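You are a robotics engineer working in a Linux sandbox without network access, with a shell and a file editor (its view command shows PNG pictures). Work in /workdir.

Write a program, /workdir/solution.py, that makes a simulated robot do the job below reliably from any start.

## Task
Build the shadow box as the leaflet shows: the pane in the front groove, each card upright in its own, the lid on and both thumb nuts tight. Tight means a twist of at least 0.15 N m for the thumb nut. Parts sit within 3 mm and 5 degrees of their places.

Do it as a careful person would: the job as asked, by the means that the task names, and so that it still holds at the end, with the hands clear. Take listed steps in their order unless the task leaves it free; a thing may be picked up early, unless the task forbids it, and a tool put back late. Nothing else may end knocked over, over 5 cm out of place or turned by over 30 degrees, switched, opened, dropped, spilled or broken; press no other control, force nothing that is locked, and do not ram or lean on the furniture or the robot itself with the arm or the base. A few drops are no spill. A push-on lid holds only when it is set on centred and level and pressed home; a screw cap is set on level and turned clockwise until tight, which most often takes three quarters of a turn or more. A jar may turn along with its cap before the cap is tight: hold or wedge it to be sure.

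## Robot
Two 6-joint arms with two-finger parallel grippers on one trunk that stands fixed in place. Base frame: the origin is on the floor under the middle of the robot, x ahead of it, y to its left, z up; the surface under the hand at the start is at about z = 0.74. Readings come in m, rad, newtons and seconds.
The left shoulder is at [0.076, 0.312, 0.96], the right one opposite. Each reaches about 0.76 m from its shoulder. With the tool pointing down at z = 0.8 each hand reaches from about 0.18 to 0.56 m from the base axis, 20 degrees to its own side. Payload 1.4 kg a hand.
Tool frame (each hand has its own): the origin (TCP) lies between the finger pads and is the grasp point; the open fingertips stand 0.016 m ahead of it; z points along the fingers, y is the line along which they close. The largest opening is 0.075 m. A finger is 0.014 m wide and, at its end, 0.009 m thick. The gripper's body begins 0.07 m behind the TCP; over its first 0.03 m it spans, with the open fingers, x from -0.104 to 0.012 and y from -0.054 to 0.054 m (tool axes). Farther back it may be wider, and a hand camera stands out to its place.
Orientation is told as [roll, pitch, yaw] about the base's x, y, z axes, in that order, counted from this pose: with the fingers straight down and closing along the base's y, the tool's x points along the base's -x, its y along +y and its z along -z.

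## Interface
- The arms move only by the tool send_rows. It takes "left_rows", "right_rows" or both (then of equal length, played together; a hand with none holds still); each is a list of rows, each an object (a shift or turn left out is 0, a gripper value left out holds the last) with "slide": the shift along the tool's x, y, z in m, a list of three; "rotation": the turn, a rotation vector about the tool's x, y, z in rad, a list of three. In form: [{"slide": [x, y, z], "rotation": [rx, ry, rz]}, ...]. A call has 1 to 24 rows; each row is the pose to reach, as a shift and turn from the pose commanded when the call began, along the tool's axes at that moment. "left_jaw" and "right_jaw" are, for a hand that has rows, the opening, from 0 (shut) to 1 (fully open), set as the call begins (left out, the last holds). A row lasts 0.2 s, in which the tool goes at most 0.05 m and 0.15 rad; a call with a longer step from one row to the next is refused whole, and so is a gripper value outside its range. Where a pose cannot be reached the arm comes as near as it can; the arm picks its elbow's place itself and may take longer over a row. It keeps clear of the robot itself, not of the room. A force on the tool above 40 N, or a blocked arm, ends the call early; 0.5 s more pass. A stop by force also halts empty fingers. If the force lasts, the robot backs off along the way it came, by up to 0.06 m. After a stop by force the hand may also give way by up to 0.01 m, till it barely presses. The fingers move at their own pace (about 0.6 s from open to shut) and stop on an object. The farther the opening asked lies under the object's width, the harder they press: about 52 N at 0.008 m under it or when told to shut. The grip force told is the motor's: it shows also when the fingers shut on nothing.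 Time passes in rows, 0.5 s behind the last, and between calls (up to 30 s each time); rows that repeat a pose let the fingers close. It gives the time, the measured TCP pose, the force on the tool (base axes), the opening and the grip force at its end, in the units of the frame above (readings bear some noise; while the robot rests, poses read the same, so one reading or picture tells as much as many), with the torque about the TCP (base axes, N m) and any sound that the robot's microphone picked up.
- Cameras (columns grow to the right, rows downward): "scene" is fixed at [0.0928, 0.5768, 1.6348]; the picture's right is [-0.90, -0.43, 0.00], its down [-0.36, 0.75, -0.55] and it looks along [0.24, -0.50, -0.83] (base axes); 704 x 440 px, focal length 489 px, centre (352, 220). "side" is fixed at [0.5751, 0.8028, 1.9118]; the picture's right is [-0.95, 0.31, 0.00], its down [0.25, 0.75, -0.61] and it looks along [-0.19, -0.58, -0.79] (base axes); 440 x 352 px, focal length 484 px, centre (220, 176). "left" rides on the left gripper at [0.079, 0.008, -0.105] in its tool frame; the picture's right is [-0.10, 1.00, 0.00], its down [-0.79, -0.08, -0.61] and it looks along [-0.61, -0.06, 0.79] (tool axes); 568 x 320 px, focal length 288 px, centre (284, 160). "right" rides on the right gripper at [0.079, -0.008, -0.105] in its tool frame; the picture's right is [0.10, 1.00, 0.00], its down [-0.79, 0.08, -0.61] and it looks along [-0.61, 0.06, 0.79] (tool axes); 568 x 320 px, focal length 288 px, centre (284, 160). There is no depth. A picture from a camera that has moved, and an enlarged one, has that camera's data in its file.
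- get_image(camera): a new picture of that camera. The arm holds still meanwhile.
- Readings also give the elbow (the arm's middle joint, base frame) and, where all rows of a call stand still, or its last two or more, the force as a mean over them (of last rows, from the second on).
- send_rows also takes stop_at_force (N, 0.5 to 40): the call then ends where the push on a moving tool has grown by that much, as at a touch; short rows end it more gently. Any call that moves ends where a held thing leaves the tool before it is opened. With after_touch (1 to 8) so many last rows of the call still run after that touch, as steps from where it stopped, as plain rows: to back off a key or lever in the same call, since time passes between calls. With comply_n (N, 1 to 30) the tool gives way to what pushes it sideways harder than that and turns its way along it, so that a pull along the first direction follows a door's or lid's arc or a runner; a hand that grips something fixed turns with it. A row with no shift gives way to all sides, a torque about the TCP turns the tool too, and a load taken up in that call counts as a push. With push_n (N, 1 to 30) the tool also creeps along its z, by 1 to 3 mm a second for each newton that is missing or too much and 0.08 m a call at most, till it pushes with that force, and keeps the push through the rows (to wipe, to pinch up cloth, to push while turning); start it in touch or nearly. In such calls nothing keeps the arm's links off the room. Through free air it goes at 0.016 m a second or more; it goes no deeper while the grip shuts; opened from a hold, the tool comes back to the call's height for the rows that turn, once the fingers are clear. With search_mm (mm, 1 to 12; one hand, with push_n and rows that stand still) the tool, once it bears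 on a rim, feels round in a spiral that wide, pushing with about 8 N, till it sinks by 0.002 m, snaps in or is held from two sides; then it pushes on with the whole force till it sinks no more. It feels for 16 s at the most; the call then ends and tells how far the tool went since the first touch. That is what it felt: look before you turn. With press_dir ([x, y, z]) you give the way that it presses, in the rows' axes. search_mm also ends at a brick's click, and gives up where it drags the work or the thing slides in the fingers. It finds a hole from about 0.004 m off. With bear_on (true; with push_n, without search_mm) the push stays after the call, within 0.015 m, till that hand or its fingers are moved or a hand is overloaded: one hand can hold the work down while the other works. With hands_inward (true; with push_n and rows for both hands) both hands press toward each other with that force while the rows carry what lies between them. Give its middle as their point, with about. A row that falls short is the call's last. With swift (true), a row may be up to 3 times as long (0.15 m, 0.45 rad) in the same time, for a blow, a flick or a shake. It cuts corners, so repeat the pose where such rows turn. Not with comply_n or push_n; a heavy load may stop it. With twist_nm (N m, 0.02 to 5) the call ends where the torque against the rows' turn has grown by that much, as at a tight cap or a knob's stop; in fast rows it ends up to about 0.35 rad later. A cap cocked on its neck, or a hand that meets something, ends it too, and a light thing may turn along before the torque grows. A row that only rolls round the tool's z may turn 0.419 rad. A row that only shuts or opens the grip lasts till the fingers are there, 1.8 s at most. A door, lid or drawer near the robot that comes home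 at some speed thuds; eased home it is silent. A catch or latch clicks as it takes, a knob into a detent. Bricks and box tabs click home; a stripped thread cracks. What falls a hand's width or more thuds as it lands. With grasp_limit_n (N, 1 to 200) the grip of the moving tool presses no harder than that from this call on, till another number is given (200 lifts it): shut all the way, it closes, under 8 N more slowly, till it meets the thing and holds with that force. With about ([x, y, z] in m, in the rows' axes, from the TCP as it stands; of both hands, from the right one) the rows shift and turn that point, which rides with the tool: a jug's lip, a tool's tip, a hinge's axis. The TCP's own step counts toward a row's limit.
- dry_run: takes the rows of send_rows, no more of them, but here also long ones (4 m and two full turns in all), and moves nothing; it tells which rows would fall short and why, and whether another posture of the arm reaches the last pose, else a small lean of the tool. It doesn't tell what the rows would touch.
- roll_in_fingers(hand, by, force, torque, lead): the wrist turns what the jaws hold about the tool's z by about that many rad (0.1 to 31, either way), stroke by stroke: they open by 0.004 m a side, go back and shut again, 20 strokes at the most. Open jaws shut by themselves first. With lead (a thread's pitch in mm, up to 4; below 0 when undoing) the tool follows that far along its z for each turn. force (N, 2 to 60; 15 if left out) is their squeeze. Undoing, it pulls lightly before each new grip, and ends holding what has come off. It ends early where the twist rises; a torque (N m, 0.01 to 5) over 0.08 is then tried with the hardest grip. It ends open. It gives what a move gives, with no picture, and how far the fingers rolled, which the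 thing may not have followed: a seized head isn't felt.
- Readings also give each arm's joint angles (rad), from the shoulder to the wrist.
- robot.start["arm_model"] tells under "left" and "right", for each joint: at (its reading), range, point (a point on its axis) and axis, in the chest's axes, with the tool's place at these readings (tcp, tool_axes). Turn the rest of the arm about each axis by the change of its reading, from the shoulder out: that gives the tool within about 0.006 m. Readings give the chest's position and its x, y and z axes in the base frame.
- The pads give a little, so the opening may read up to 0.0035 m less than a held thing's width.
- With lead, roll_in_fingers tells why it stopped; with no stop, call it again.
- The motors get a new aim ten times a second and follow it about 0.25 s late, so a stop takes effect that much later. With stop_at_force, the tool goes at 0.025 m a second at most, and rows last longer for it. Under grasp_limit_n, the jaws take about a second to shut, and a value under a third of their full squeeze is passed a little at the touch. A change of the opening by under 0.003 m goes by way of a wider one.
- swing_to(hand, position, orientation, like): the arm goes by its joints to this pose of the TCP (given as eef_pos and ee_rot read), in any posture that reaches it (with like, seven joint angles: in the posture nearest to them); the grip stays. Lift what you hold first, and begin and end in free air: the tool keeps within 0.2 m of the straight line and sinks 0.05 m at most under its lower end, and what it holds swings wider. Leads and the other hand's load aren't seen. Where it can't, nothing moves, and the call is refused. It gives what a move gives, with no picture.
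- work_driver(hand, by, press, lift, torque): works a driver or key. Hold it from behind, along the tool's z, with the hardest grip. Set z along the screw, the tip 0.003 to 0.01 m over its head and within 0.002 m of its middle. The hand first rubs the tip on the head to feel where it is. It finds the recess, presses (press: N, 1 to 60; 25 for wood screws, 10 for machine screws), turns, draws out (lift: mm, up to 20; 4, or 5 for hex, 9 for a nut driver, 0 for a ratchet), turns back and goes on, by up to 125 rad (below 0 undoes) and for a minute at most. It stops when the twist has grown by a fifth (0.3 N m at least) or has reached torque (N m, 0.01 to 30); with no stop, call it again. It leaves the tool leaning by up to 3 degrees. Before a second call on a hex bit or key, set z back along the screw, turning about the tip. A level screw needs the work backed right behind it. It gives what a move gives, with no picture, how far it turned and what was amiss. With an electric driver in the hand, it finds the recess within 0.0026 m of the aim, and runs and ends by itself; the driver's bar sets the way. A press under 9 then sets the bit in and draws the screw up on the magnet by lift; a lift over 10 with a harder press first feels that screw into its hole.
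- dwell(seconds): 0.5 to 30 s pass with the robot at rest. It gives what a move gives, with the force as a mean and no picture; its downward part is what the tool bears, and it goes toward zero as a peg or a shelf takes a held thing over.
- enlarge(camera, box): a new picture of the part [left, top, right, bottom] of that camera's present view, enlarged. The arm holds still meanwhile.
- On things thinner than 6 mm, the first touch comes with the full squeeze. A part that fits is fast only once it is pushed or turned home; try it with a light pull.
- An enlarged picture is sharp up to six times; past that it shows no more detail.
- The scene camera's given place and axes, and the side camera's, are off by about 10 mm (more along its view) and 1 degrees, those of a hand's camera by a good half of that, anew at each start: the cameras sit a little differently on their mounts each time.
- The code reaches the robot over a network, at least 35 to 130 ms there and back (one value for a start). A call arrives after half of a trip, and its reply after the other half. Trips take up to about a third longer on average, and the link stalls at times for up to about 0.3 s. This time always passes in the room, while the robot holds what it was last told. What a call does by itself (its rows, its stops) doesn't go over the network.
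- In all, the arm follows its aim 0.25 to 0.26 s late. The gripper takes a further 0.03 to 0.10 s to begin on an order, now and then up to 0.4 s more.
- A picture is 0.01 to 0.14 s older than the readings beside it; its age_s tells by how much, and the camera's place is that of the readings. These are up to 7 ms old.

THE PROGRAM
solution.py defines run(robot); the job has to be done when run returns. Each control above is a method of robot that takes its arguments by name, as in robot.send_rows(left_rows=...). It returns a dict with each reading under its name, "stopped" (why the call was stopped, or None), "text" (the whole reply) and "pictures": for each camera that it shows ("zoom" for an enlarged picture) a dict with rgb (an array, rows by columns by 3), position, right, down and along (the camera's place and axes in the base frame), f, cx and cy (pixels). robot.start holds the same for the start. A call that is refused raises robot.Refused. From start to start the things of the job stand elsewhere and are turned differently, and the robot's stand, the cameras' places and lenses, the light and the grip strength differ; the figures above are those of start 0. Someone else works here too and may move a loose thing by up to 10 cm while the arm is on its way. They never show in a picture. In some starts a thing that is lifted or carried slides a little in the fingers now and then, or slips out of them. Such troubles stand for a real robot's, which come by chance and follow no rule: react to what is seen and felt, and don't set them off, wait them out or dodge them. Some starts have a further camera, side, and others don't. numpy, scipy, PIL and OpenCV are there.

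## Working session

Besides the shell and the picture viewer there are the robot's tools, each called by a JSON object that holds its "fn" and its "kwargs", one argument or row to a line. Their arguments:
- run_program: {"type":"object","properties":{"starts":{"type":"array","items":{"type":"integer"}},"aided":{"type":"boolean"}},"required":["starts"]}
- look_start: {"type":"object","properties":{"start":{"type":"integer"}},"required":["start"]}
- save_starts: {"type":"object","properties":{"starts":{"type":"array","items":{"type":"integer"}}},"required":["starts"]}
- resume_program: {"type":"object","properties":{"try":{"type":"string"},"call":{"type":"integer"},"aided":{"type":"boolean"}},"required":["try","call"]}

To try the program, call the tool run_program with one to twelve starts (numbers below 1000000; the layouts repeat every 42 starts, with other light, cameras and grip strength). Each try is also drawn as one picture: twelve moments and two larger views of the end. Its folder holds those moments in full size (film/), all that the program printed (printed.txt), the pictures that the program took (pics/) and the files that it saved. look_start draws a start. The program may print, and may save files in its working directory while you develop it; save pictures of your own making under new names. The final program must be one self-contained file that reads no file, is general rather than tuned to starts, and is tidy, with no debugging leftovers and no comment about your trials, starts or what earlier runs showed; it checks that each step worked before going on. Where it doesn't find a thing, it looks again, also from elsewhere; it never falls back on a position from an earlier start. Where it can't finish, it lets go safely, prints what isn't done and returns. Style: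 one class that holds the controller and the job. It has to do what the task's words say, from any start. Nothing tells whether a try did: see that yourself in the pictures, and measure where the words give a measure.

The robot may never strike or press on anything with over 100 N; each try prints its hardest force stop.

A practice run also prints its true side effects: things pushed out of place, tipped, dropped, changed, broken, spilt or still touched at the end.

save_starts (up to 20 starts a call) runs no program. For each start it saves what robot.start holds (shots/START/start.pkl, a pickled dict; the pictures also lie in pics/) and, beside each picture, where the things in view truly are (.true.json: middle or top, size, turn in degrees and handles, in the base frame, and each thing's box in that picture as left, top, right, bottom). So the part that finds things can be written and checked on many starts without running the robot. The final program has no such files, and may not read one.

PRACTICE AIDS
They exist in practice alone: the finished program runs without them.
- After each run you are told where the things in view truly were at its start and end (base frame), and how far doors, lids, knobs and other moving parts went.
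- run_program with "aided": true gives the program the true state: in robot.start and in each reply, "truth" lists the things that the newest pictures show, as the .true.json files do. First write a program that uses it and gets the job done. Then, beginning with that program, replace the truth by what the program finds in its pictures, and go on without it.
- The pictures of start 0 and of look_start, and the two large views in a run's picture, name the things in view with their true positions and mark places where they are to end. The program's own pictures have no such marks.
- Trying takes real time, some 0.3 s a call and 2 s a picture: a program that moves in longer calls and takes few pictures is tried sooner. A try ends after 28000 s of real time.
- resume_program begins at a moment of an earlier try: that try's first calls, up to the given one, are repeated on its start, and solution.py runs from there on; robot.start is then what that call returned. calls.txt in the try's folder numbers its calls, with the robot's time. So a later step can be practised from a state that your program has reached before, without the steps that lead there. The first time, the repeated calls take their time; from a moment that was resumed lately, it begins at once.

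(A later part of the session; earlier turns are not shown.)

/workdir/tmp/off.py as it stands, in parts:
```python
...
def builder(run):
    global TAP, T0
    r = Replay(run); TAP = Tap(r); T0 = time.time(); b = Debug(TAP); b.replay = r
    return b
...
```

{"fn": "run_program", "kwargs": {
  "starts": [213,220,221,222,223,224,225,226,227,228,229,215],
  "aided": true
}}

```text
start 213: the program ran to its end; ended at 537 s after 326 calls; force stops 2, the hardest at 60 N; side effects: none; picture: runs/028_start213/film.png
truly, at the start (base frame, m): box frame middle [0.556, -0.142, 0.808], turned -8.0 degrees; front pane middle [0.412, -0.344, 0.796], turned -106.0 degrees; snow card middle [0.488, 0.086, 0.796], turned -86.0 degrees; fir card middle [0.458, -0.357, 0.796], turned -106.0 degrees; village card middle [0.44, 0.083, 0.796], turned -86.0 degrees; hill card middle [0.504, -0.371, 0.796], turned -106.0 degrees; mountain card middle [0.536, 0.09, 0.796], turned -86.0 degrees; sky card middle [0.55, -0.384, 0.796], turned -106.0 degrees; backing card middle [0.584, 0.093, 0.796], turned -86.0 degrees; frame lid middle [0.339, 0.089, 0.753], turned -91.0 degrees; thumb nut middle [0.372, -0.177, 0.747], turned 91.0 degrees; thumb nut middle [0.349, -0.293, 0.747], turned 100.0 degrees; ribbon reel middle [0.385, 0.455, 0.749], turned -80.0 degrees; red mailer right inner wall middle [0.393, 0.585, 0.741], turned to -0.0 degrees (shut 90.0, open 0.0); card holder middle [0.481, -0.364, 0.754], turned -106.0 degrees; red mailer right wall top middle [0.393, 0.615, 0.741], turned to -0.0 degrees (shut 90.0, open 0.0)
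truly, at the end (base frame, m): box frame middle [0.352, -0.083, 0.808], turned 0.0 degrees; front pane middle [0.411, -0.345, 0.796], turned -105.0 degrees; snow card middle [0.488, 0.08, 0.796], turned -63.0 degrees; fir card middle [0.44, -0.353, 0.811], turned -105.0 degrees; village card middle [0.477, -0.002, 0.767], turned -49.0 degrees; hill card middle [0.352, -0.077, 0.808], turned 0.0 degrees; mountain card middle [0.351, -0.065, 0.808], turned 0.0 degrees; sky card middle [0.351, -0.053, 0.808], turned 180.0 degrees; backing card middle [0.352, -0.041, 0.808], turned 0.0 degrees; frame lid middle [0.34, 0.09, 0.753], turned -91.0 degrees; thumb nut middle [0.372, -0.177, 0.747], turned 91.0 degrees; thumb nut middle [0.349, -0.293, 0.747], turned 100.0 degrees; card holder middle [0.481, -0.364, 0.754], turned -105.0 degrees; card holder middle [0.508, 0.09, 0.754], turned -63.0 degrees; ribbon reel middle [0.385, 0.455, 0.749], turned -80.0 degrees; shadow box leaflet middle [0.817, -0.131, 0.873], turned -93.0 degrees
truly, parts that move: red mailer right inner wall turns from 90 (shut) to 0 (open) degrees: -0 at the start, -0 to -0 on the way, -0 at the end; red mailer right wall top turns from 90 (shut) to 0 (open) degrees: -0 at the start, -0 to -0 on the way, -0 at the end

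start 220: the program ran to its end; ended at 550 s after 323 calls; force stops 0; side effects: none; picture: runs/028_start220/film.png
truly, at the start (base frame, m): box frame middle [0.434, -0.131, 0.808], turned -179.0 degrees; front pane middle [0.429, -0.376, 0.796], turned -84.0 degrees; snow card middle [0.511, 0.093, 0.796], turned -73.0 degrees; fir card middle [0.477, -0.371, 0.796], turned -84.0 degrees; village card middle [0.465, 0.078, 0.796], turned -73.0 degrees; hill card middle [0.525, -0.366, 0.796], turned -84.0 degrees; mountain card middle [0.557, 0.107, 0.796], turned -73.0 degrees; sky card middle [0.572, -0.36, 0.796], turned -84.0 degrees; backing card middle [0.603, 0.121, 0.796], turned -73.0 degrees; frame lid middle [0.332, 0.157, 0.753], turned -90.0 degrees; thumb nut middle [0.459, -0.249, 0.747], turned 112.0 degrees; thumb nut middle [0.278, -0.353, 0.747], turned 101.0 degrees; ribbon reel middle [0.385, 0.455, 0.749], turned -80.0 degrees; red mailer right inner wall middle [0.393, 0.585, 0.741], turned to -0.0 degrees (shut 90.0, open 0.0); red mailer right wall top middle [0.393, 0.615, 0.741], turned to -0.0 degrees (shut 90.0, open 0.0); card holder middle [0.501, -0.368, 0.754], turned -84.0 degrees
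truly, at the end (base frame, m): box frame middle [0.367, -0.064, 0.808], turned 107.0 degrees; front pane middle [0.428, -0.376, 0.796], turned -84.0 degrees; snow card middle [0.511, 0.093, 0.796], turned -73.0 degrees; fir card middle [0.452, -0.375, 0.809], turned -84.0 degrees; village card middle [0.419, 0.017, 0.788], turned -73.0 degrees; hill card middle [0.362, -0.066, 0.808], turned 107.0 degrees; mountain card middle [0.35, -0.07, 0.808], turned -73.0 degrees; sky card middle [0.338, -0.071, 0.808], turned 107.0 degrees; backing card middle [0.327, -0.076, 0.808], turned -73.0 degrees; frame lid middle [0.339, 0.145, 0.753], turned -95.0 degrees; thumb nut middle [0.459, -0.247, 0.747], turned 110.0 degrees; thumb nut middle [0.279, -0.352, 0.747], turned 104.0 degrees; card holder middle [0.501, -0.368, 0.754], turned -84.0 degrees; shadow box leaflet middle [0.753, -0.096, 0.873], turned -90.0 degrees; card holder middle [0.534, 0.1, 0.754], turned -73.0 degrees; ribbon reel middle [0.385, 0.455, 0.749], turned -80.0 degrees
truly, parts that move: red mailer right inner wall turns from 90 (shut) to 0 (open) degrees: -0 at the start, -0 to -0 on the way, -0 at the end; red mailer right wall top turns from 90 (shut) to 0 (open) degrees: -0 at the start, -0 to -0 on the way, -0 at the end; red mailer right front ear turns from 90 (shut) to 0 (open) degrees: -0 at the start, -0 to -0 on the way, -0 at the end

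start 221: the program ran to its end; ended at 316 s after 171 calls; force stops 0; side effects: none; picture: runs/028_start221/film.png
truly, at the start (base frame, m): box frame middle [0.472, 0.048, 0.808], turned 174.0 degrees; front pane middle [0.395, -0.215, 0.796], turned -64.0 degrees; snow card middle [0.482, 0.246, 0.796], turned -94.0 degrees; fir card middle [0.439, -0.194, 0.796], turned -64.0 degrees; village card middle [0.434, 0.249, 0.796], turned -94.0 degrees; hill card middle [0.482, -0.174, 0.796], turned -64.0 degrees; mountain card middle [0.53, 0.243, 0.796], turned -94.0 degrees; sky card middle [0.525, -0.153, 0.796], turned -64.0 degrees; backing card middle [0.578, 0.24, 0.796], turned -94.0 degrees; frame lid middle [0.285, 0.159, 0.753], turned -83.0 degrees; thumb nut middle [0.311, -0.068, 0.747], turned -23.0 degrees; thumb nut middle [0.246, -0.256, 0.747], turned 83.0 degrees; ribbon reel middle [0.335, 0.555, 0.749], turned -80.0 degrees; red mailer right inner wall middle [0.343, 0.685, 0.741], turned to -0.0 degrees (shut 90.0, open 0.0); card holder middle [0.46, -0.184, 0.754], turned -64.0 degrees; red mailer right wall top middle [0.343, 0.715, 0.741], turned to -0.0 degrees (shut 90.0, open 0.0)
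truly, at the end (base frame, m): box frame middle [0.425, 0.012, 0.808], turned -90.0 degrees; front pane middle [0.395, -0.215, 0.796], turned -64.0 degrees; snow card middle [0.447, 0.241, 0.796], turned -79.0 degrees; fir card middle [0.439, -0.194, 0.796], turned -64.0 degrees; village card middle [0.4, 0.233, 0.796], turned -79.0 degrees; hill card middle [0.482, -0.174, 0.796], turned -64.0 degrees; mountain card middle [0.493, 0.25, 0.796], turned -79.0 degrees; sky card middle [0.558, -0.127, 0.76], turned -75.0 degrees; backing card middle [0.516, 0.254, 0.809], turned -79.0 degrees; frame lid middle [0.285, 0.158, 0.753], turned -83.0 degrees; thumb nut middle [0.312, -0.071, 0.747], turned -31.0 degrees; thumb nut middle [0.246, -0.256, 0.747], turned 83.0 degrees; card holder middle [0.46, -0.184, 0.754], turned -64.0 degrees
truly, parts that move: red mailer right inner wall turns from 90 (shut) to 0 (open) degrees: -0 at the start, -0 to -0 on the way, -0 at the end; red mailer right wall top turns from 90 (shut) to 0 (open) degrees: -0 at the start, -0 to -0 on the way, -0 at the end

start 222: the program ran to its end; ended at 549 s after 318 calls; force stops 1, the hardest at 64 N; side effects: none; picture: runs/028_start222/film.png
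truly, at the start (base frame, m): box frame middle [0.318, -0.064, 0.808], turned -8.0 degrees; front pane middle [0.317, -0.261, 0.796], turned -92.0 degrees; snow card middle [0.406, 0.118, 0.796], turned -115.0 degrees; fir card middle [0.365, -0.262, 0.796], turned -92.0 degrees; village card middle [0.362, 0.138, 0.796], turned -115.0 degrees; hill card middle [0.413, -0.264, 0.796], turned -92.0 degrees; mountain card middle [0.449, 0.098, 0.796], turned -115.0 degrees; sky card middle [0.461, -0.265, 0.796], turned -92.0 degrees; backing card middle [0.493, 0.078, 0.796], turned -115.0 degrees; frame lid middle [0.239, 0.22, 0.753], turned -91.0 degrees; thumb nut middle [0.183, -0.187, 0.747], turned 84.0 degrees; thumb nut middle [0.255, -0.252, 0.747], turned 119.0 degrees; ribbon reel middle [0.285, 0.555, 0.749], turned -80.0 degrees; card holder middle [0.389, -0.263, 0.754], turned -92.0 degrees; red mailer right inner wall middle [0.293, 0.685, 0.741], turned to -0.0 degrees (shut 90.0, open 0.0); red mailer right wall top middle [0.293, 0.715, 0.741], turned to -0.0 degrees (shut 90.0, open 0.0)
truly, at the end (base frame, m): box frame middle [0.264, -0.032, 0.808], turned -78.0 degrees; front pane middle [0.318, -0.261, 0.796], turned -92.0 degrees; snow card middle [0.406, 0.118, 0.796], turned -115.0 degrees; fir card middle [0.366, -0.26, 0.796], turned -92.0 degrees; village card middle [0.366, 0.145, 0.796], turned -115.0 degrees; hill card middle [0.27, -0.03, 0.808], turned -78.0 degrees; mountain card middle [0.281, -0.029, 0.808], turned -78.0 degrees; sky card middle [0.293, -0.025, 0.808], turned -78.0 degrees; backing card middle [0.305, -0.024, 0.808], turned -78.0 degrees; frame lid middle [0.24, 0.219, 0.753], turned -91.0 degrees;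 thumb nut middle [0.186, -0.186, 0.747], turned 83.0 degrees; thumb nut middle [0.255, -0.252, 0.747], turned 119.0 degrees; card holder middle [0.39, -0.263, 0.754], turned -92.0 degrees; card holder middle [0.427, 0.108, 0.754], turned -115.0 degrees; ribbon reel middle [0.285, 0.555, 0.749], turned -80.0 degrees
truly, parts that move: red mailer right inner wall turns from 90 (shut) to 0 (open) degrees: -0 at the start, -0 to -0 on the way, -0 at the end; red mailer right wall top turns from 90 (shut) to 0 (open) degrees: -0 at the start, -0 to -0 on the way, -0 at the end

start 223: the program ran to its end; ended at 335 s after 191 calls; force stops 0; side effects: none; picture: runs/028_start223/film.png
truly, at the start (base frame, m): box frame middle [0.381, -0.111, 0.808], turned -9.0 degrees; front pane middle [0.359, -0.337, 0.796], turned -101.0 degrees; snow card middle [0.418, 0.146, 0.796], turned -78.0 degrees; fir card middle [0.406, -0.346, 0.796], turned -101.0 degrees; village card middle [0.371, 0.136, 0.796], turned -78.0 degrees; hill card middle [0.453, -0.355, 0.796], turned -101.0 degrees; mountain card middle [0.465, 0.157, 0.796], turned -78.0 degrees; sky card middle [0.5, -0.364, 0.796], turned -101.0 degrees; backing card middle [0.512, 0.167, 0.796], turned -78.0 degrees; frame lid middle [0.232, 0.092, 0.753], turned -96.0 degrees; thumb nut middle [0.25, -0.146, 0.747], turned 98.0 degrees; thumb nut middle [0.225, -0.343, 0.747], turned -148.0 degrees; ribbon reel middle [0.285, 0.455, 0.749], turned -80.0 degrees; red mailer right inner wall middle [0.293, 0.585, 0.741], turned to -0.0 degrees (shut 90.0, open 0.0); red mailer right wall top middle [0.293, 0.615, 0.741], turned to -0.0 degrees (shut 90.0, open 0.0); red mailer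 right outer wall middle [0.293, 0.646, 0.741], turned to -0.0 degrees (shut 90.0, open 0.0)
truly, at the end (base frame, m): box frame middle [0.343, -0.072, 0.808], turned -30.0 degrees; front pane middle [0.359, -0.337, 0.796], turned -101.0 degrees; snow card middle [0.418, 0.146, 0.796], turned -78.0 degrees; fir card middle [0.406, -0.346, 0.796], turned -101.0 degrees; village card middle [0.371, 0.136, 0.796], turned -78.0 degrees; hill card middle [0.452, -0.354, 0.796], turned -101.0 degrees; mountain card middle [0.465, 0.157, 0.796], turned -78.0 degrees; sky card middle [0.475, -0.361, 0.809], turned -101.0 degrees; backing card middle [0.513, 0.163, 0.796], turned -78.0 degrees; frame lid middle [0.233, 0.091, 0.753], turned -96.0 degrees; thumb nut middle [0.249, -0.145, 0.747], turned 99.0 degrees; thumb nut middle [0.224, -0.343, 0.747], turned -140.0 degrees; card holder middle [0.43, -0.35, 0.754], turned -101.0 degrees; card holder middle [0.442, 0.152, 0.754], turned -78.0 degrees; ribbon reel middle [0.285, 0.455, 0.749], turned -80.0 degrees
truly, parts that move: red mailer right inner wall turns from 90 (shut) to 0 (open) degrees: -0 at the start, -0 to -0 on the way, -0 at the end; red mailer right wall top turns from 90 (shut) to 0 (open) degrees: -0 at the start, -0 to -0 on the way, -0 at the end; red mailer right outer wall turns from 90 (shut) to 0 (open) degrees: -0 at the start, -0 to -0 on the way, -0 at the end; red mailer right lid wing turns from 90 (shut) to 0 (open) degrees: 0 at the start, 0 to 0 on the way, 0 at the end

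start 224: the program ran to its end; ended at 260 s after 126 calls; force stops 0; side effects: none; picture: runs/028_start224/film.png
truly, at the start (base frame, m): box frame middle [0.307, -0.12, 0.808], turned -174.0 degrees; front pane middle [0.326, -0.321, 0.796], turned -75.0 degrees; snow card middle [0.401, 0.145, 0.796], turned -64.0 degrees; fir card middle [0.372, -0.309, 0.796], turned -75.0 degrees; village card middle [0.358, 0.125, 0.796], turned -64.0 degrees; hill card middle [0.418, -0.297, 0.796], turned -75.0 degrees; mountain card middle [0.444, 0.166, 0.796], turned -64.0 degrees; sky card middle [0.465, -0.285, 0.796], turned -75.0 degrees; backing card middle [0.488, 0.187, 0.796], turned -64.0 degrees; frame lid middle [0.239, 0.156, 0.753], turned -88.0 degrees; thumb nut middle [0.188, -0.315, 0.747], turned -5.0 degrees; thumb nut middle [0.24, -0.353, 0.747], turned 78.0 degrees; ribbon reel middle [0.285, 0.455, 0.749], turned -80.0 degrees; red mailer right inner wall middle [0.293, 0.585, 0.741], turned to -0.0 degrees (shut 90.0, open 0.0); card holder middle [0.395, -0.303, 0.754], turned -75.0 degrees; red mailer right wall top middle [0.293, 0.615, 0.741], turned to -0.0 degrees (shut 90.0, open 0.0)
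truly, at the end (base frame, m): box frame middle [0.319, -0.027, 0.808], turned 180.0 degrees; front pane middle [0.326, -0.321, 0.796], turned -75.0 degrees; snow card middle [0.401, 0.145, 0.796], turned -64.0 degrees; fir card middle [0.372, -0.309, 0.796], turned -75.0 degrees; village card middle [0.359, 0.123, 0.796], turned -64.0 degrees; hill card middle [0.418, -0.297, 0.796], turned -75.0 degrees; mountain card middle [0.445, 0.166, 0.796], turned -64.0 degrees; sky card middle [0.521, -0.267, 0.745], turned -75.0 degrees; backing card middle [0.486, 0.191, 0.796], turned -64.0 degrees; frame lid middle [0.239, 0.156, 0.753], turned -88.0 degrees; thumb nut middle [0.188, -0.315, 0.747], turned -5.0 degrees; thumb nut middle [0.24, -0.353, 0.747], turned 78.0 degrees; card holder middle [0.395, -0.303, 0.754], turned -75.0 degrees; card holder middle [0.423, 0.155, 0.754], turned -64.0 degrees; ribbon reel middle [0.285, 0.455, 0.749], turned -80.0 degrees; red mailer right inner wall middle [0.293, 0.585, 0.741], turned to -0.0 degrees (shut 90.0, open 0.0)
truly, parts that move: red mailer right inner wall turns from 90 (shut) to 0 (open) degrees: -0 at the start, -0 to -0 on the way, -0 at the end; red mailer right wall top turns from 90 (shut) to 0 (open) degrees: -0 at the start, -0 to -0 on the way, -0 at the end

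start 225: the program ran to its end; ended at 303 s after 163 calls; force stops 0; side effects: none; picture: runs/028_start225/film.png
truly, at the start (base frame, m): box frame middle [0.441, -0.037, 0.808], turned -5.0 degrees; front pane middle [0.484, -0.225, 0.796], turned -118.0 degrees; snow card middle [0.49, 0.177, 0.796], turned -83.0 degrees; fir card middle [0.526, -0.247, 0.796], turned -118.0 degrees; village card middle [0.442, 0.171, 0.796], turned -83.0 degrees; hill card middle [0.569, -0.269, 0.796], turned -118.0 degrees; mountain card middle [0.537, 0.183, 0.796], turned -83.0 degrees; sky card middle [0.611, -0.292, 0.796], turned -118.0 degrees; backing card middle [0.585, 0.189, 0.796], turned -83.0 degrees; frame lid middle [0.338, 0.205, 0.753], turned -93.0 degrees; thumb nut middle [0.292, -0.17, 0.747], turned 74.0 degrees; thumb nut middle [0.37, -0.314, 0.747], turned -38.0 degrees; card holder middle [0.514, 0.18, 0.754], turned -83.0 degrees; card holder middle [0.548, -0.258, 0.754], turned -118.0 degrees; ribbon reel middle [0.385, 0.505, 0.749], turned -80.0 degrees
truly, at the end (base frame, m): box frame middle [0.426, -0.003, 0.808], turned -91.0 degrees; front pane middle [0.484, -0.225, 0.796], turned -118.0 degrees; snow card middle [0.49, 0.177, 0.796], turned -83.0 degrees; fir card middle [0.526, -0.247, 0.796], turned -118.0 degrees; village card middle [0.442, 0.171, 0.796], turned -83.0 degrees; hill card middle [0.568, -0.269, 0.796], turned -118.0 degrees; mountain card middle [0.536, 0.183, 0.796], turned -83.0 degrees; sky card middle [0.625, -0.162, 0.788], turned -102.0 degrees; backing card middle [0.56, 0.186, 0.809], turned -83.0 degrees; frame lid middle [0.337, 0.204, 0.753], turned -93.0 degrees;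 thumb nut middle [0.291, -0.169, 0.747], turned 74.0 degrees; thumb nut middle [0.37, -0.314, 0.747], turned -38.0 degrees; card holder middle [0.548, -0.258, 0.754], turned -118.0 degrees

start 226: the program ran to its end; ended at 312 s after 174 calls; force stops 1, the hardest at 47 N; side effects: none; picture: runs/028_start226/film.png
truly, at the start (base frame, m): box frame middle [0.294, -0.062, 0.808], turned 164.0 degrees; front pane middle [0.342, -0.267, 0.796], turned -119.0 degrees; snow card middle [0.449, 0.21, 0.796], turned -126.0 degrees; fir card middle [0.384, -0.29, 0.796], turned -119.0 degrees; village card middle [0.41, 0.238, 0.796], turned -126.0 degrees; hill card middle [0.426, -0.314, 0.796], turned -119.0 degrees; mountain card middle [0.488, 0.182, 0.796], turned -126.0 degrees; sky card middle [0.468, -0.337, 0.796], turned -119.0 degrees; backing card middle [0.527, 0.154, 0.796], turned -126.0 degrees; frame lid middle [0.278, 0.138, 0.753], turned -98.0 degrees; thumb nut middle [0.231, -0.211, 0.747], turned 86.0 degrees; thumb nut middle [0.21, -0.331, 0.747], turned 153.0 degrees; ribbon reel middle [0.285, 0.505, 0.749], turned -80.0 degrees; red mailer right inner wall middle [0.293, 0.635, 0.741], turned to -0.0 degrees (shut 90.0, open 0.0); card holder middle [0.405, -0.302, 0.754], turned -119.0 degrees; red mailer right wall top middle [0.293, 0.665, 0.741], turned to -0.0 degrees (shut 90.0, open 0.0)
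truly, at the end (base frame, m): box frame middle [0.294, -0.062, 0.808], turned 164.0 degrees; front pane middle [0.35, -0.27, 0.796], turned -118.0 degrees; snow card middle [0.449, 0.21, 0.796], turned -126.0 degrees; fir card middle [0.39, -0.292, 0.796], turned -118.0 degrees; village card middle [0.41, 0.238, 0.796], turned -126.0 degrees; hill card middle [0.432, -0.315, 0.796], turned -118.0 degrees; mountain card middle [0.487, 0.182, 0.796], turned -126.0 degrees; sky card middle [0.509, -0.364, 0.759], turned -111.0 degrees; backing card middle [0.508, 0.17, 0.809], turned -126.0 degrees; frame lid middle [0.278, 0.137, 0.753], turned -98.0 degrees; thumb nut middle [0.231, -0.211, 0.747], turned 77.0 degrees; thumb nut middle [0.208, -0.329, 0.747], turned 157.0 degrees; card holder middle [0.412, -0.304, 0.754], turned -118.0 degrees; shadow box leaflet middle [0.697, -0.145, 0.873], turned -97.0 degrees
truly, parts that move: red mailer right inner wall turns from 90 (shut) to 0 (open) degrees: -0 at the start, -0 to -0 on the way, -0 at the end; red mailer right wall top turns from 90 (shut) to 0 (open) degrees: -0 at the start, -0 to -0 on the way, -0 at the end

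start 227: the program ran to its end; ended at 344 s after 185 calls; force stops 0; side effects: none; picture: runs/028_start227/film.png
truly, at the start (base frame, m): box frame middle [0.315, -0.081, 0.808], turned -15.0 degrees; front pane middle [0.397, -0.25, 0.796], turned -97.0 degrees; snow card middle [0.458, 0.183, 0.796], turned -112.0 degrees; fir card middle [0.444, -0.256, 0.796], turned -97.0 degrees; village card middle [0.413, 0.201, 0.796], turned -112.0 degrees; hill card middle [0.492, -0.262, 0.796], turned -97.0 degrees; mountain card middle [0.502, 0.165, 0.796], turned -112.0 degrees; sky card middle [0.54, -0.268, 0.796], turned -97.0 degrees; backing card middle [0.547, 0.147, 0.796], turned -112.0 degrees; frame lid middle [0.259, 0.195, 0.753], turned -66.0 degrees; thumb nut middle [0.26, -0.188, 0.747], turned -169.0 degrees; thumb nut middle [0.23, -0.326, 0.747], turned 127.0 degrees; card holder middle [0.48, 0.174, 0.754], turned -112.0 degrees; card holder middle [0.468, -0.259, 0.754], turned -97.0 degrees; ribbon reel middle [0.285, 0.505, 0.749], turned -80.0 degrees
truly, at the end (base frame, m): box frame middle [0.332, -0.084, 0.808], turned -31.0 degrees; front pane middle [0.397, -0.25, 0.796], turned -97.0 degrees; snow card middle [0.458, 0.183, 0.796], turned -112.0 degrees; fir card middle [0.444, -0.256, 0.796], turned -97.0 degrees; village card middle [0.413, 0.201, 0.796], turned -112.0 degrees; hill card middle [0.492, -0.262, 0.796], turned -97.0 degrees; mountain card middle [0.501, 0.165, 0.796], turned -112.0 degrees; sky card middle [0.539, -0.275, 0.796], turned -97.0 degrees; backing card middle [0.523, 0.156, 0.809], turned -112.0 degrees; frame lid middle [0.259, 0.194, 0.753], turned -66.0 degrees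; thumb nut middle [0.26, -0.188, 0.747], turned -168.0 degrees; thumb nut middle [0.232, -0.325, 0.747], turned 127.0 degrees; card holder middle [0.468, -0.259, 0.754], turned -97.0 degrees; ribbon reel middle [0.285, 0.505, 0.749], turned -80.0 degrees; card holder middle [0.48, 0.174, 0.754], turned -112.0 degrees; shadow box leaflet middle [0.72, -0.057, 0.873], turned -91.0 degrees
truly, parts that move: red mailer right inner wall turns from 90 (shut) to 0 (open) degrees: -0 at the start, -0 to -0 on the way, -0 at the end; red mailer right lid wing turns from 90 (shut) to 0 (open) degrees: 0 at the start, 0 to 0 on the way, 0 at the end; red mailer right wall top turns from 90 (shut) to 0 (open) degrees: -0 at the start, -0 to -0 on the way, -0 at the end

start 228: the program ran to its end; ended at 628 s after 358 calls; force stops 0; side effects: none; picture: runs/028_start228/film.png
truly, at the start (base frame, m): box frame middle [0.301, -0.09, 0.808], turned 14.0 degrees; front pane middle [0.353, -0.279, 0.796], turned -108.0 degrees; snow card middle [0.405, 0.102, 0.796], turned -93.0 degrees; fir card middle [0.399, -0.294, 0.796], turned -108.0 degrees; village card middle [0.357, 0.105, 0.796], turned -93.0 degrees; hill card middle [0.444, -0.309, 0.796], turned -108.0 degrees; mountain card middle [0.453, 0.099, 0.796], turned -93.0 degrees; sky card middle [0.49, -0.324, 0.796], turned -108.0 degrees; backing card middle [0.501, 0.097, 0.796], turned -93.0 degrees; frame lid middle [0.262, 0.153, 0.753], turned -88.0 degrees; thumb nut middle [0.238, -0.235, 0.747], turned 116.0 degrees; thumb nut middle [0.226, -0.334, 0.747], turned 101.0 degrees; card holder middle [0.421, -0.302, 0.754], turned -108.0 degrees; card holder middle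 [0.429, 0.101, 0.754], turned -93.0 degrees
truly, at the end (base frame, m): box frame middle [0.33, -0.07, 0.808], turned -31.0 degrees; front pane middle [0.353, -0.276, 0.796], turned -109.0 degrees; snow card middle [0.405, 0.102, 0.796], turned -94.0 degrees; fir card middle [0.321, -0.086, 0.808], turned -31.0 degrees; village card middle [0.326, -0.075, 0.808], turned 149.0 degrees; hill card middle [0.333, -0.065, 0.808], turned -31.0 degrees; mountain card middle [0.34, -0.055, 0.808], turned -31.0 degrees; sky card middle [0.345, -0.044, 0.808], turned -31.0 degrees; backing card middle [0.352, -0.034, 0.808], turned -31.0 degrees; frame lid middle [0.263, 0.151, 0.753], turned -89.0 degrees; thumb nut middle [0.238, -0.233, 0.747], turned 123.0 degrees; thumb nut middle [0.3, -0.192, 0.747], turned 124.0 degrees; card holder middle [0.429, 0.101, 0.754], turned -94.0 degrees; card holder middle [0.42, -0.301, 0.754], turned -109.0 degrees; ribbon reel middle [0.285, 0.505, 0.749], turned -80.0 degrees
truly, parts that move: red mailer right inner wall turns from 90 (shut) to 0 (open) degrees: -0 at the start, -0 to -0 on the way, -0 at the end

start 229: the program ran to its end; ended at 292 s after 173 calls; force stops 2, the hardest at 51 N; side effects: none; picture: runs/028_start229/film.png
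truly, at the start (base frame, m): box frame middle [0.326, -0.064, 0.808], turned 90.0 degrees; front pane middle [0.443, -0.244, 0.796], turned -99.0 degrees; snow card middle [0.503, 0.139, 0.796], turned -97.0 degrees; fir card middle [0.491, -0.251, 0.796], turned -99.0 degrees; village card middle [0.455, 0.145, 0.796], turned -97.0 degrees; hill card middle [0.538, -0.259, 0.796], turned -99.0 degrees; mountain card middle [0.55, 0.133, 0.796], turned -97.0 degrees; sky card middle [0.585, -0.267, 0.796], turned -99.0 degrees; backing card middle [0.598, 0.128, 0.796], turned -97.0 degrees; frame lid middle [0.32, 0.207, 0.753], turned -95.0 degrees; thumb nut middle [0.349, -0.209, 0.747], turned 47.0 degrees; thumb nut middle [0.329, -0.299, 0.747], turned 85.0 degrees; ribbon reel middle [0.335, 0.505, 0.749], turned -80.0 degrees; red mailer right inner wall middle [0.343, 0.635, 0.741], turned to -0.0 degrees (shut 90.0, open 0.0); red mailer right wall top middle [0.343, 0.665, 0.741], turned to -0.0 degrees (shut 90.0, open 0.0); card holder middle [0.514, -0.255, 0.754], turned -99.0 degrees
truly, at the end (base frame, m): box frame middle [0.326, -0.064, 0.808], turned 90.0 degrees; front pane middle [0.443, -0.235, 0.796], turned -105.0 degrees; snow card middle [0.476, 0.139, 0.796], turned -92.0 degrees; fir card middle [0.489, -0.247, 0.796], turned -105.0 degrees; village card middle [0.428, 0.141, 0.796], turned -92.0 degrees; hill card middle [0.535, -0.259, 0.796], turned -105.0 degrees; mountain card middle [0.523, 0.138, 0.796], turned -92.0 degrees; sky card middle [0.582, -0.27, 0.796], turned -105.0 degrees; backing card middle [0.575, 0.126, 0.769], turned -92.0 degrees; frame lid middle [0.32, 0.207, 0.753], turned -95.0 degrees; thumb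 nut middle [0.349, -0.209, 0.747], turned 47.0 degrees; thumb nut middle [0.328, -0.301, 0.747], turned 84.0 degrees; card holder middle [0.512, -0.253, 0.754], turned -105.0 degrees; card holder middle [0.5, 0.138, 0.754], turned -92.0 degrees; ribbon reel middle [0.335, 0.505, 0.749], turned -80.0 degrees
truly, parts that move: red mailer right inner wall turns from 90 (shut) to 0 (open) degrees: -0 at the start, -0 to -0 on the way, -0 at the end; red mailer right wall top turns from 90 (shut) to 0 (open) degrees: -0 at the start, -0 to -0 on the way, -0 at the end

start 215: the simulator could not run this start; take another
```

```bash
cd /workdir; grep -h "DROP\|NOGRASP\|STUCK" runs/028_start*/log.txt | grep -v "DROP first\|DROP second\|DROP lid" | cut -c11-200; echo; grep -h "DROP first\|DROP second\|DROP lid" runs/028_start*/log.txt | sed 's/.*DROP \([a-z]*\).*from\(.*\)views.*tilt/\1 \2 tilt/' | cut -c1-60 | awk '{print $1, $4, $7}' | tr '\n' ';'; echo; for s in 213 222 226 229; do echo == $s; grep -B2 -A2 "force\b.*N\|stopped in row" runs/028_start$s/log.txt | grep -v "  find" | cut -c1-260 | head -24; done
```

```text
 DROP village right from [461 23 214] -103 views [255, 259, 262, 265, 268] ('moved [-16 -43 54]', -32.0, 'tilt', 9, '[0 108]')
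 DROP fir right from [460 -354 122] -105 views [278, 283, 286, 289, 292] ('moved [-26 4 69]', -106.0, 'tilt', 32, '[26 113]')
 NOGRASP first nut
 NOGRASP second nut
 DROP village left from [434 14 141] -75 views [210, 214, 217, 220, 223] ('moved [-15 3 48]', -73.0, 'tilt', 18, '[0 96]')
 DROP fir right from [469 -382 122] -85 views [233, 237, 240, 243, 246] ('moved [-17 7 69]', -84.0, 'tilt', 32, '[26 113]')
 DROP backing left from [546 264 73] -79 views [85, 89, 92, 95, 98] ('moved [-30 -10 69]', -79.0, 'tilt', 32, '[26 113]')
 DROP sky right from [527 -150 49] -64 views [108, 113, 116, 119, 122] ('moved [31 23 20]', -75.0, 'tilt', 106, '[0 39]')
 STUCK the second nut or its place is out of reach
 DROP village left from [352 149 82] -113 views [239, 243, 246, 249, 252] ('moved [14 -4 56]', -115.0, 'tilt', 0, '[6 106]')
 DROP fir right from [370 -259 128] -90 views [262, 266, 269, 272, 275] ('moved [-31 -2 69]', -92.0, 'tilt', 32, '[26 113]')
 NOGRASP first nut
 STUCK the second nut slipped out of the right hand
 DROP backing left from [524 166 97] -78 views [71, 75, 78, 81, 84] ('moved [-11 -3 56]', -78.0, 'tilt', 0, '[6 106]')
 DROP sky right from [501 -375 88] -102 views [94, 98, 101, 104, 107] ('moved [-26 14 69]', -101.0, 'tilt', 32, '[26 113]')
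 DROP backing left from [493 198 126] -64 views [73, 77, 80, 83, 86] ('moved [-7 -7 56]', -65.0, 'tilt', 0, '[6 106]')
 DROP sky right from [476 -279 114] -74 views [96, 101, 104, 107, 112] ('moved [45 12 5]', -75.0, 'tilt', 94, '[0 10]')
 NOGRASP lid
 NOGRASP first nut
 STUCK the second nut or its place is out of reach
 DROP backing left from [589 203 62] -82 views [72, 76, 79, 82, 85] ('moved [-29 -17 69]', -83.0, 'tilt', 32, '[26 113]')
 DROP sky right from [646 -165 126] -107 views [97, 101, 104, 107, 110] ('moved [-21 3 48]', -102.0, 'tilt', 17, '[0 97]')
 STUCK the second nut or its place is out of reach
 DROP backing right from [538 144 84] -127 views [56, 60, 63, 66, 69] ('moved [-30 26 69]', -126.0, 'tilt', 32, '[26 113]')
 DROP sky right from [466 -346 90] -120 views [79, 83, 86, 89, 92] ('moved [42 -18 18]', -111.0, 'tilt', 106, '[0 36]')
 DROP backing left from [544 151 37] -111 views [71, 75, 78, 81, 84] ('moved [-21 5 69]', -112.0, 'tilt', 32, '[26 113]')
 DROP sky right from [543 -263 73] -96 views [95, 100, 103, 106, 109] ('moved [-4 -12 56]', -97.0, 'tilt', 0, '[6 106]')
 DROP snow right from [416 98 77] -93 views [244, 248, 251, 254, 257] ('moved [-11 4 56]', -94.0, 'tilt', 0, '[6 106]')
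 DROP pane right from [350 -285 85] -109 views [267, 271, 274, 277, 280] ('moved [3 9 56]', -109.0, 'tilt', 0, '[6 106]')
 DROP backing left from [597 147 83] -91 views [82, 86, 89, 92, 95] ('moved [-22 -21 29]', -92.0, 'tilt', 90, '[28 31]')
 DROP sky right from [581 -266 65] -105 views [106, 110, 113, 116, 119] ('moved [-4 -9 56]', -107.0, 'tilt', 2, '[6 106]')
 NOGRASP first nut

lid 99] 0,;lid 121] 0,;first 93] 0,;second 82] 0,;lid 72] 0,;first 58] 0,;lid 123] 0,;lid 71] 0,;first 111] 0,;second 78] 0,;lid 127] 0,;first 82] 0,;lid 88] 0,;first 95] 0,;second 125] 0,;lid 105] 0,;first 101] 0,;second 128] 0,;lid 72] 0,;first 119] 0,;second 164] 0,;lid 77] 0,;second 71] 0,;
== 213
319   524s   ! send_rows | stops so far: 1, the hardest at 46 N stopped in row 3 (right hand): the force on the tool passed its limit at 46 N (the readings are from after the stop); the commanded pose is now the measured one
319   524s     slide r [-0.4 -0.7 -32.0] left [7.0 11.3 23.8][-4.2 1.7 0.6] F [0.1 -1.2 5.5] w 44.0
320   526s   ! send_rows | stops so far: 1, the hardest at 46 N stopped in row 2 (right hand): the force on the tool changed by as much as was asked; the commanded pose now lies on the row's line, as far along as the tool got
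320   526s     slide r [-6.6 9.4 -48.8] left [10.9 15.5 47.4][-5.0 2.4 0.7] F [-0.6 -0.5 6.8] w 44.2
321   527s     slide r [0.0 0.0 55.0] left [-0.9 0.2 -2.4][0.5 -0.6 -0.2] F [-0.6 -0.8 -0.6] w 44.0
--
322   534s     travel r [0.378 -0.178 0.813] left [-5.5 -1.6 -10.9] room 0.48 free 8 w 43.7
324   535s   ! send_rows | stops so far: 2, the hardest at 60 N stopped in row 2 (right hand): the force on the tool passed its limit at 60 N (the readings are from after the stop); the commanded pose is now the measured one
324   535s     slide r [-15.0 -3.7 -43.4] left [-3.4 -13.1 48.0][-0.1 3.8 1.8] F [4.0 1.4 17.5] w 45.4
325   536s   ! send_rows | stops so far: 2, the hardest at 60 N stopped in row 2 (right hand): the force on the tool changed by as much as was asked; the commanded pose now lies on the row's line, as far along as the tool got
325   536s     slide r [-17.8 -0.8 -70.6] left [-7.5 -13.5 71.4][-0.1 5.0 1.8] F [3.6 0.9 12.0] w 42.6
326   537s     slide r [0.0 0.0 55.0] left [2.7 2.1 -10.5][-0.6 -0.9 -0.3] F [-0.5 0.3 -0.7] w 42.4
== 222
300   521s     travel r [0.258 -0.249 0.814] left [3.9 1.0 -1.7] room 0.64 free 13 w 43.5
302   523s   ! send_rows | stops so far: 1, the hardest at 64 N stopped in row 3 (right hand): the force on the tool passed its limit at 64 N (the readings are from after the stop); the commanded pose is now the measured one
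302   523s     slide r [4.3 1.4 -31.5] left [-3.9 -2.3 28.2][0.1 -0.9 0.2] F [-1.8 1.9 10.1] w 42.2
303   524s   ! send_rows | stops so far: 1, the hardest at 64 N stopped in row 1 (right hand): the force on the tool changed by as much as was asked; the commanded pose now lies on the row's line, as far along as the tool got
303   524s     slide r [3.8 1.8 -52.3] left [-3.5 -0.8 53.0][-0.3 -0.8 0.1] F [-4.9 0.3 12.5] w 42.1
304   525s     slide r [0.0 0.0 55.0] left [2.3 0.8 -3.1][0.0 0.2 0.2] F [2.5 0.4 0.4] w 42.8
--
315   545s     slide r [-1.3 0.4 -24.5] left [0.5 0.1 0.1][0.1 0.1 0.1] F [-0.7 -0.3 0.9] w 44.0
316   547s   grasped True w 24.8
317   549s   ! send_rows | stops so far: 1, the hardest at 64 N stopped in row 9 (right hand): the held thing left the tool; the commanded pose is now the measured one
317   549s SLIPPED ['second nut']
317   549s ==  slipped real 1018s cpu 216s
== 226
148   275s     travel r [0.211 -0.333 0.812] left [-5.1 10.1 -7.7] room 0.57 free 12 w 44.4
150   276s   ! send_rows | stops so far: 1, the hardest at 47 N stopped in row 3 (right hand): the force on the tool passed its limit at 47 N (the readings are from after the stop); the commanded pose is now the measured one
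150   276s     slide r [-10.9 13.0 -37.8] left [-4.8 19.6 17.3][-5.6 -1.9 -6.0] F [0.9 -0.4 -1.2] w 43.8
151   279s     slide r [-10.6 13.6 -44.1] left [2.5 -3.1 -0.7][1.3 0.6 1.5] F [0.2 -0.1 1.8] w 43.8
== 229
 77   144s   grasped True w 1.4
 78   145s     slide l [0.0 0.0 67.0] left [3.7 -22.0 -0.2][4.4 0.6 -4.1] F [-4.4 0.1 -1.8] w 1.4
 79   147s   ! send_rows | left hand out of reach, approached as far as the arm can: row 1 (row 1: the arm can't take that pose from this posture; short by 0.0 m and 0.105 rad) stops so far: 1, the hardest at 40 N stopped in row 2 (left hand): the force on the
 81   150s     slide l [0.0 0.0 5.0] left [1.5 -0.5 2.3][0.5 0.1 -0.3] F [-8.4 0.6 -2.7] w 34.4
 81   150s ==  dropped backing real 601s cpu 107s
--
144   253s     travel r [0.351 -0.203 0.816] left [-7.7 2.5 -6.1] room 0.55 free 15 w 44.2
146   255s   ! send_rows | stops so far: 2, the hardest at 51 N stopped in row 3 (right hand): the force on the tool passed its limit at 51 N (the readings are from after the stop); the commanded pose is now the measured one
146   255s     slide r [-10.3 3.7 -39.2] left [11.0 -4.4 35.2][0.5 3.2 -3.5] F [-1.6 -1.0 18.8] w 43.8
147   256s   ! send_rows | stops so far: 2, the hardest at 51 N stopped in row 2 (right hand): the force on the tool changed by as much as was asked; the commanded pose now lies on the row's line, as far along as the tool got
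147   256s     slide r [-17.3 1.9 -56.8] left [6.8 -5.8 59.3][0.9 3.1 -4.0] F [-3.1 -2.5 16.7] w 43.6
148   258s     slide r [0.0 0.0 55.0] left [-1.0 2.0 -7.1][-0.5 -1.6 -0.4] F [-1.5 0.8 -1.4] w 44.3
```

{"fn": "save_starts", "kwargs": {
  "starts": [215]
}}

```text
start 215: the simulator could not run this start; take another
```

```bash
cd /workdir && sed -n '/GRASP backing/,+12p' runs/028_start229/log.txt | cut -c1-420; python - <<'E'
exec(open('/workdir/tmp/off.py').read())
b = builder('/workdir/runs/028_start229')
for c in b.replay.calls:
    if 72 <= c[0] <= 82 and 'left_joint angles' in c[3]:
        r = c[3]; print(c[0], c[2], r['left_joint angles'], r['left_eef_pos'], r['right_eef_pos'], r['right_joint angles'], r['stopped'])
E
```

```text
 71   133s GRASP backing left [-11 0 98] tilt -42
 72   137s     travel l [0.560 0.163 0.900] left [4.7 0.4 -1.0] room 0.15 free 37 w 33.7
 73   137s   find village holder [73] share 0.37 n 264 [-3.2 6.1 2.6][1.0 -0.1 2.0] 0.5s
 73   137s   find village holder [73] share 0.60 n 440 [1.1 7.8 2.6][1.0 -0.3 -0.3] 1.1s
 74   140s     slide l [10.8 -0.4 -28.2] left [1.9 3.3 1.0][-0.7 0.3 1.2] F [-5.6 -0.1 -0.8] w 33.7
 75   142s     slide l [3.3 0.8 -26.1] left [-1.3 1.7 -2.8][-0.5 0.3 0.6] F [5.4 -0.1 0.6] w 33.7
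 76   142s     slide l [1.7 0.9 3.0] left [-0.8 0.5 -1.6][-0.3 0.4 0.2] F [-2.5 1.1 -0.7] w 33.7
 77   144s   grasped True w 1.4
 78   145s     slide l [0.0 0.0 67.0] left [3.7 -22.0 -0.2][4.4 0.6 -4.1] F [-4.4 0.1 -1.8] w 1.4
 79   147s   ! send_rows | left hand out of reach, approached as far as the arm can: row 1 (row 1: the arm can't take that pose from this posture; short by 0.0 m and 0.105 rad) stops so far: 1, the hardest at 40 N stopped in row 2 (left hand): the force on the tool passed its limit at 40 N (the readings are from after the stop); the commanded pose is now 
 81   150s     slide l [0.0 0.0 5.0] left [1.5 -0.5 2.3][0.5 0.1 -0.3] F [-8.4 0.6 -2.7] w 34.4
 81   150s ==  dropped backing real 601s cpu 107s
 83   152s     travel r [0.310 -0.230 1.176] left [-1.2 -1.7 2.7] room 0.14 free 100 w 75.1
72 {'left_jaw': 0.45333333333333337, 'left_rows': 6} [0.136, 1.019, 0.0, 0.663, 1.311, 0.817, -1.377] [0.5639, 0.1478, 0.9067] [0.4834, -0.2459, 0.9003] [0.218, 0.742, 0.0, 1.127, 1.283, 1.574, -1.037] None
74 {'left_rows': 2} [0.134, 1.052, 0.0, 0.707, 1.229, 0.808, -1.386] [0.5716, 0.1465, 0.8813] [0.4835, -0.2458, 0.9005] [0.218, 0.742, 0.0, 1.127, 1.283, 1.574, -1.037] None
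75 {'stop_at_force': 12, 'left_rows': 2} [0.134, 1.056, 0.0, 0.815, 1.112, 0.808, -1.393] [0.5734, 0.1465, 0.8526] [0.4835, -0.2456, 0.9006] [0.218, 0.742, 0.0, 1.127, 1.283, 1.574, -1.037] None
76 {'left_rows': 1} [0.133, 1.056, 0.0, 0.81, 1.114, 0.808, -1.4] [0.575, 0.1469, 0.8539] [0.4835, -0.2456, 0.9006] [0.218, 0.742, 0.0, 1.127, 1.283, 1.574, -1.037] None
77 {'left_jaw': 0.0, 'left_rows': 3} [0.133, 1.056, 0.0, 0.805, 1.121, 0.808, -1.401] [0.5746, 0.1467, 0.8557] [0.4836, -0.2456, 0.9007] [0.218, 0.74, 0.0, 1.127, 1.283, 1.574, -1.037] None
78 {'left_rows': 5} [0.134, 1.112, 0.0, 0.421, 1.344, 0.808, -1.401] [0.595, 0.1437, 0.9281] [0.4836, -0.2455, 0.9008] [0.218, 0.74, 0.0, 1.127, 1.283, 1.574, -1.037] None
79 {'left_jaw': 0.09866666666666668, 'left_rows': 3} [0.134, 1.134, 0.0, 0.438, 1.304, 0.808, -1.401] [0.5999, 0.1429, 0.9131] [0.4838, -0.2458, 0.9006] [0.218, 0.742, 0.0, 1.127, 1.283, 1.576, -1.037] stopped in row 2 (left hand): the force on the tool passed its limit at 40 N (the readings are from after the stop); the commanded pose is now the measured one
80 {'left_jaw': 0.45333333333333337, 'left_rows': 3} [0.134, 1.122, 0.0, 0.442, 1.293, 0.81, -1.401] [0.602, 0.1428, 0.9187] [0.4838, -0.2458, 0.9006] [0.218, 0.742, 0.0, 1.127, 1.283, 1.576, -1.037] None
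81 {'left_rows': 1} [0.133, 1.115, 0.0, 0.426, 1.306, 0.81, -1.401] [0.6026, 0.1435, 0.9266] [0.4838, -0.2458, 0.9006] [0.218, 0.742, 0.0, 1.127, 1.283, 1.576, -1.037] None
```

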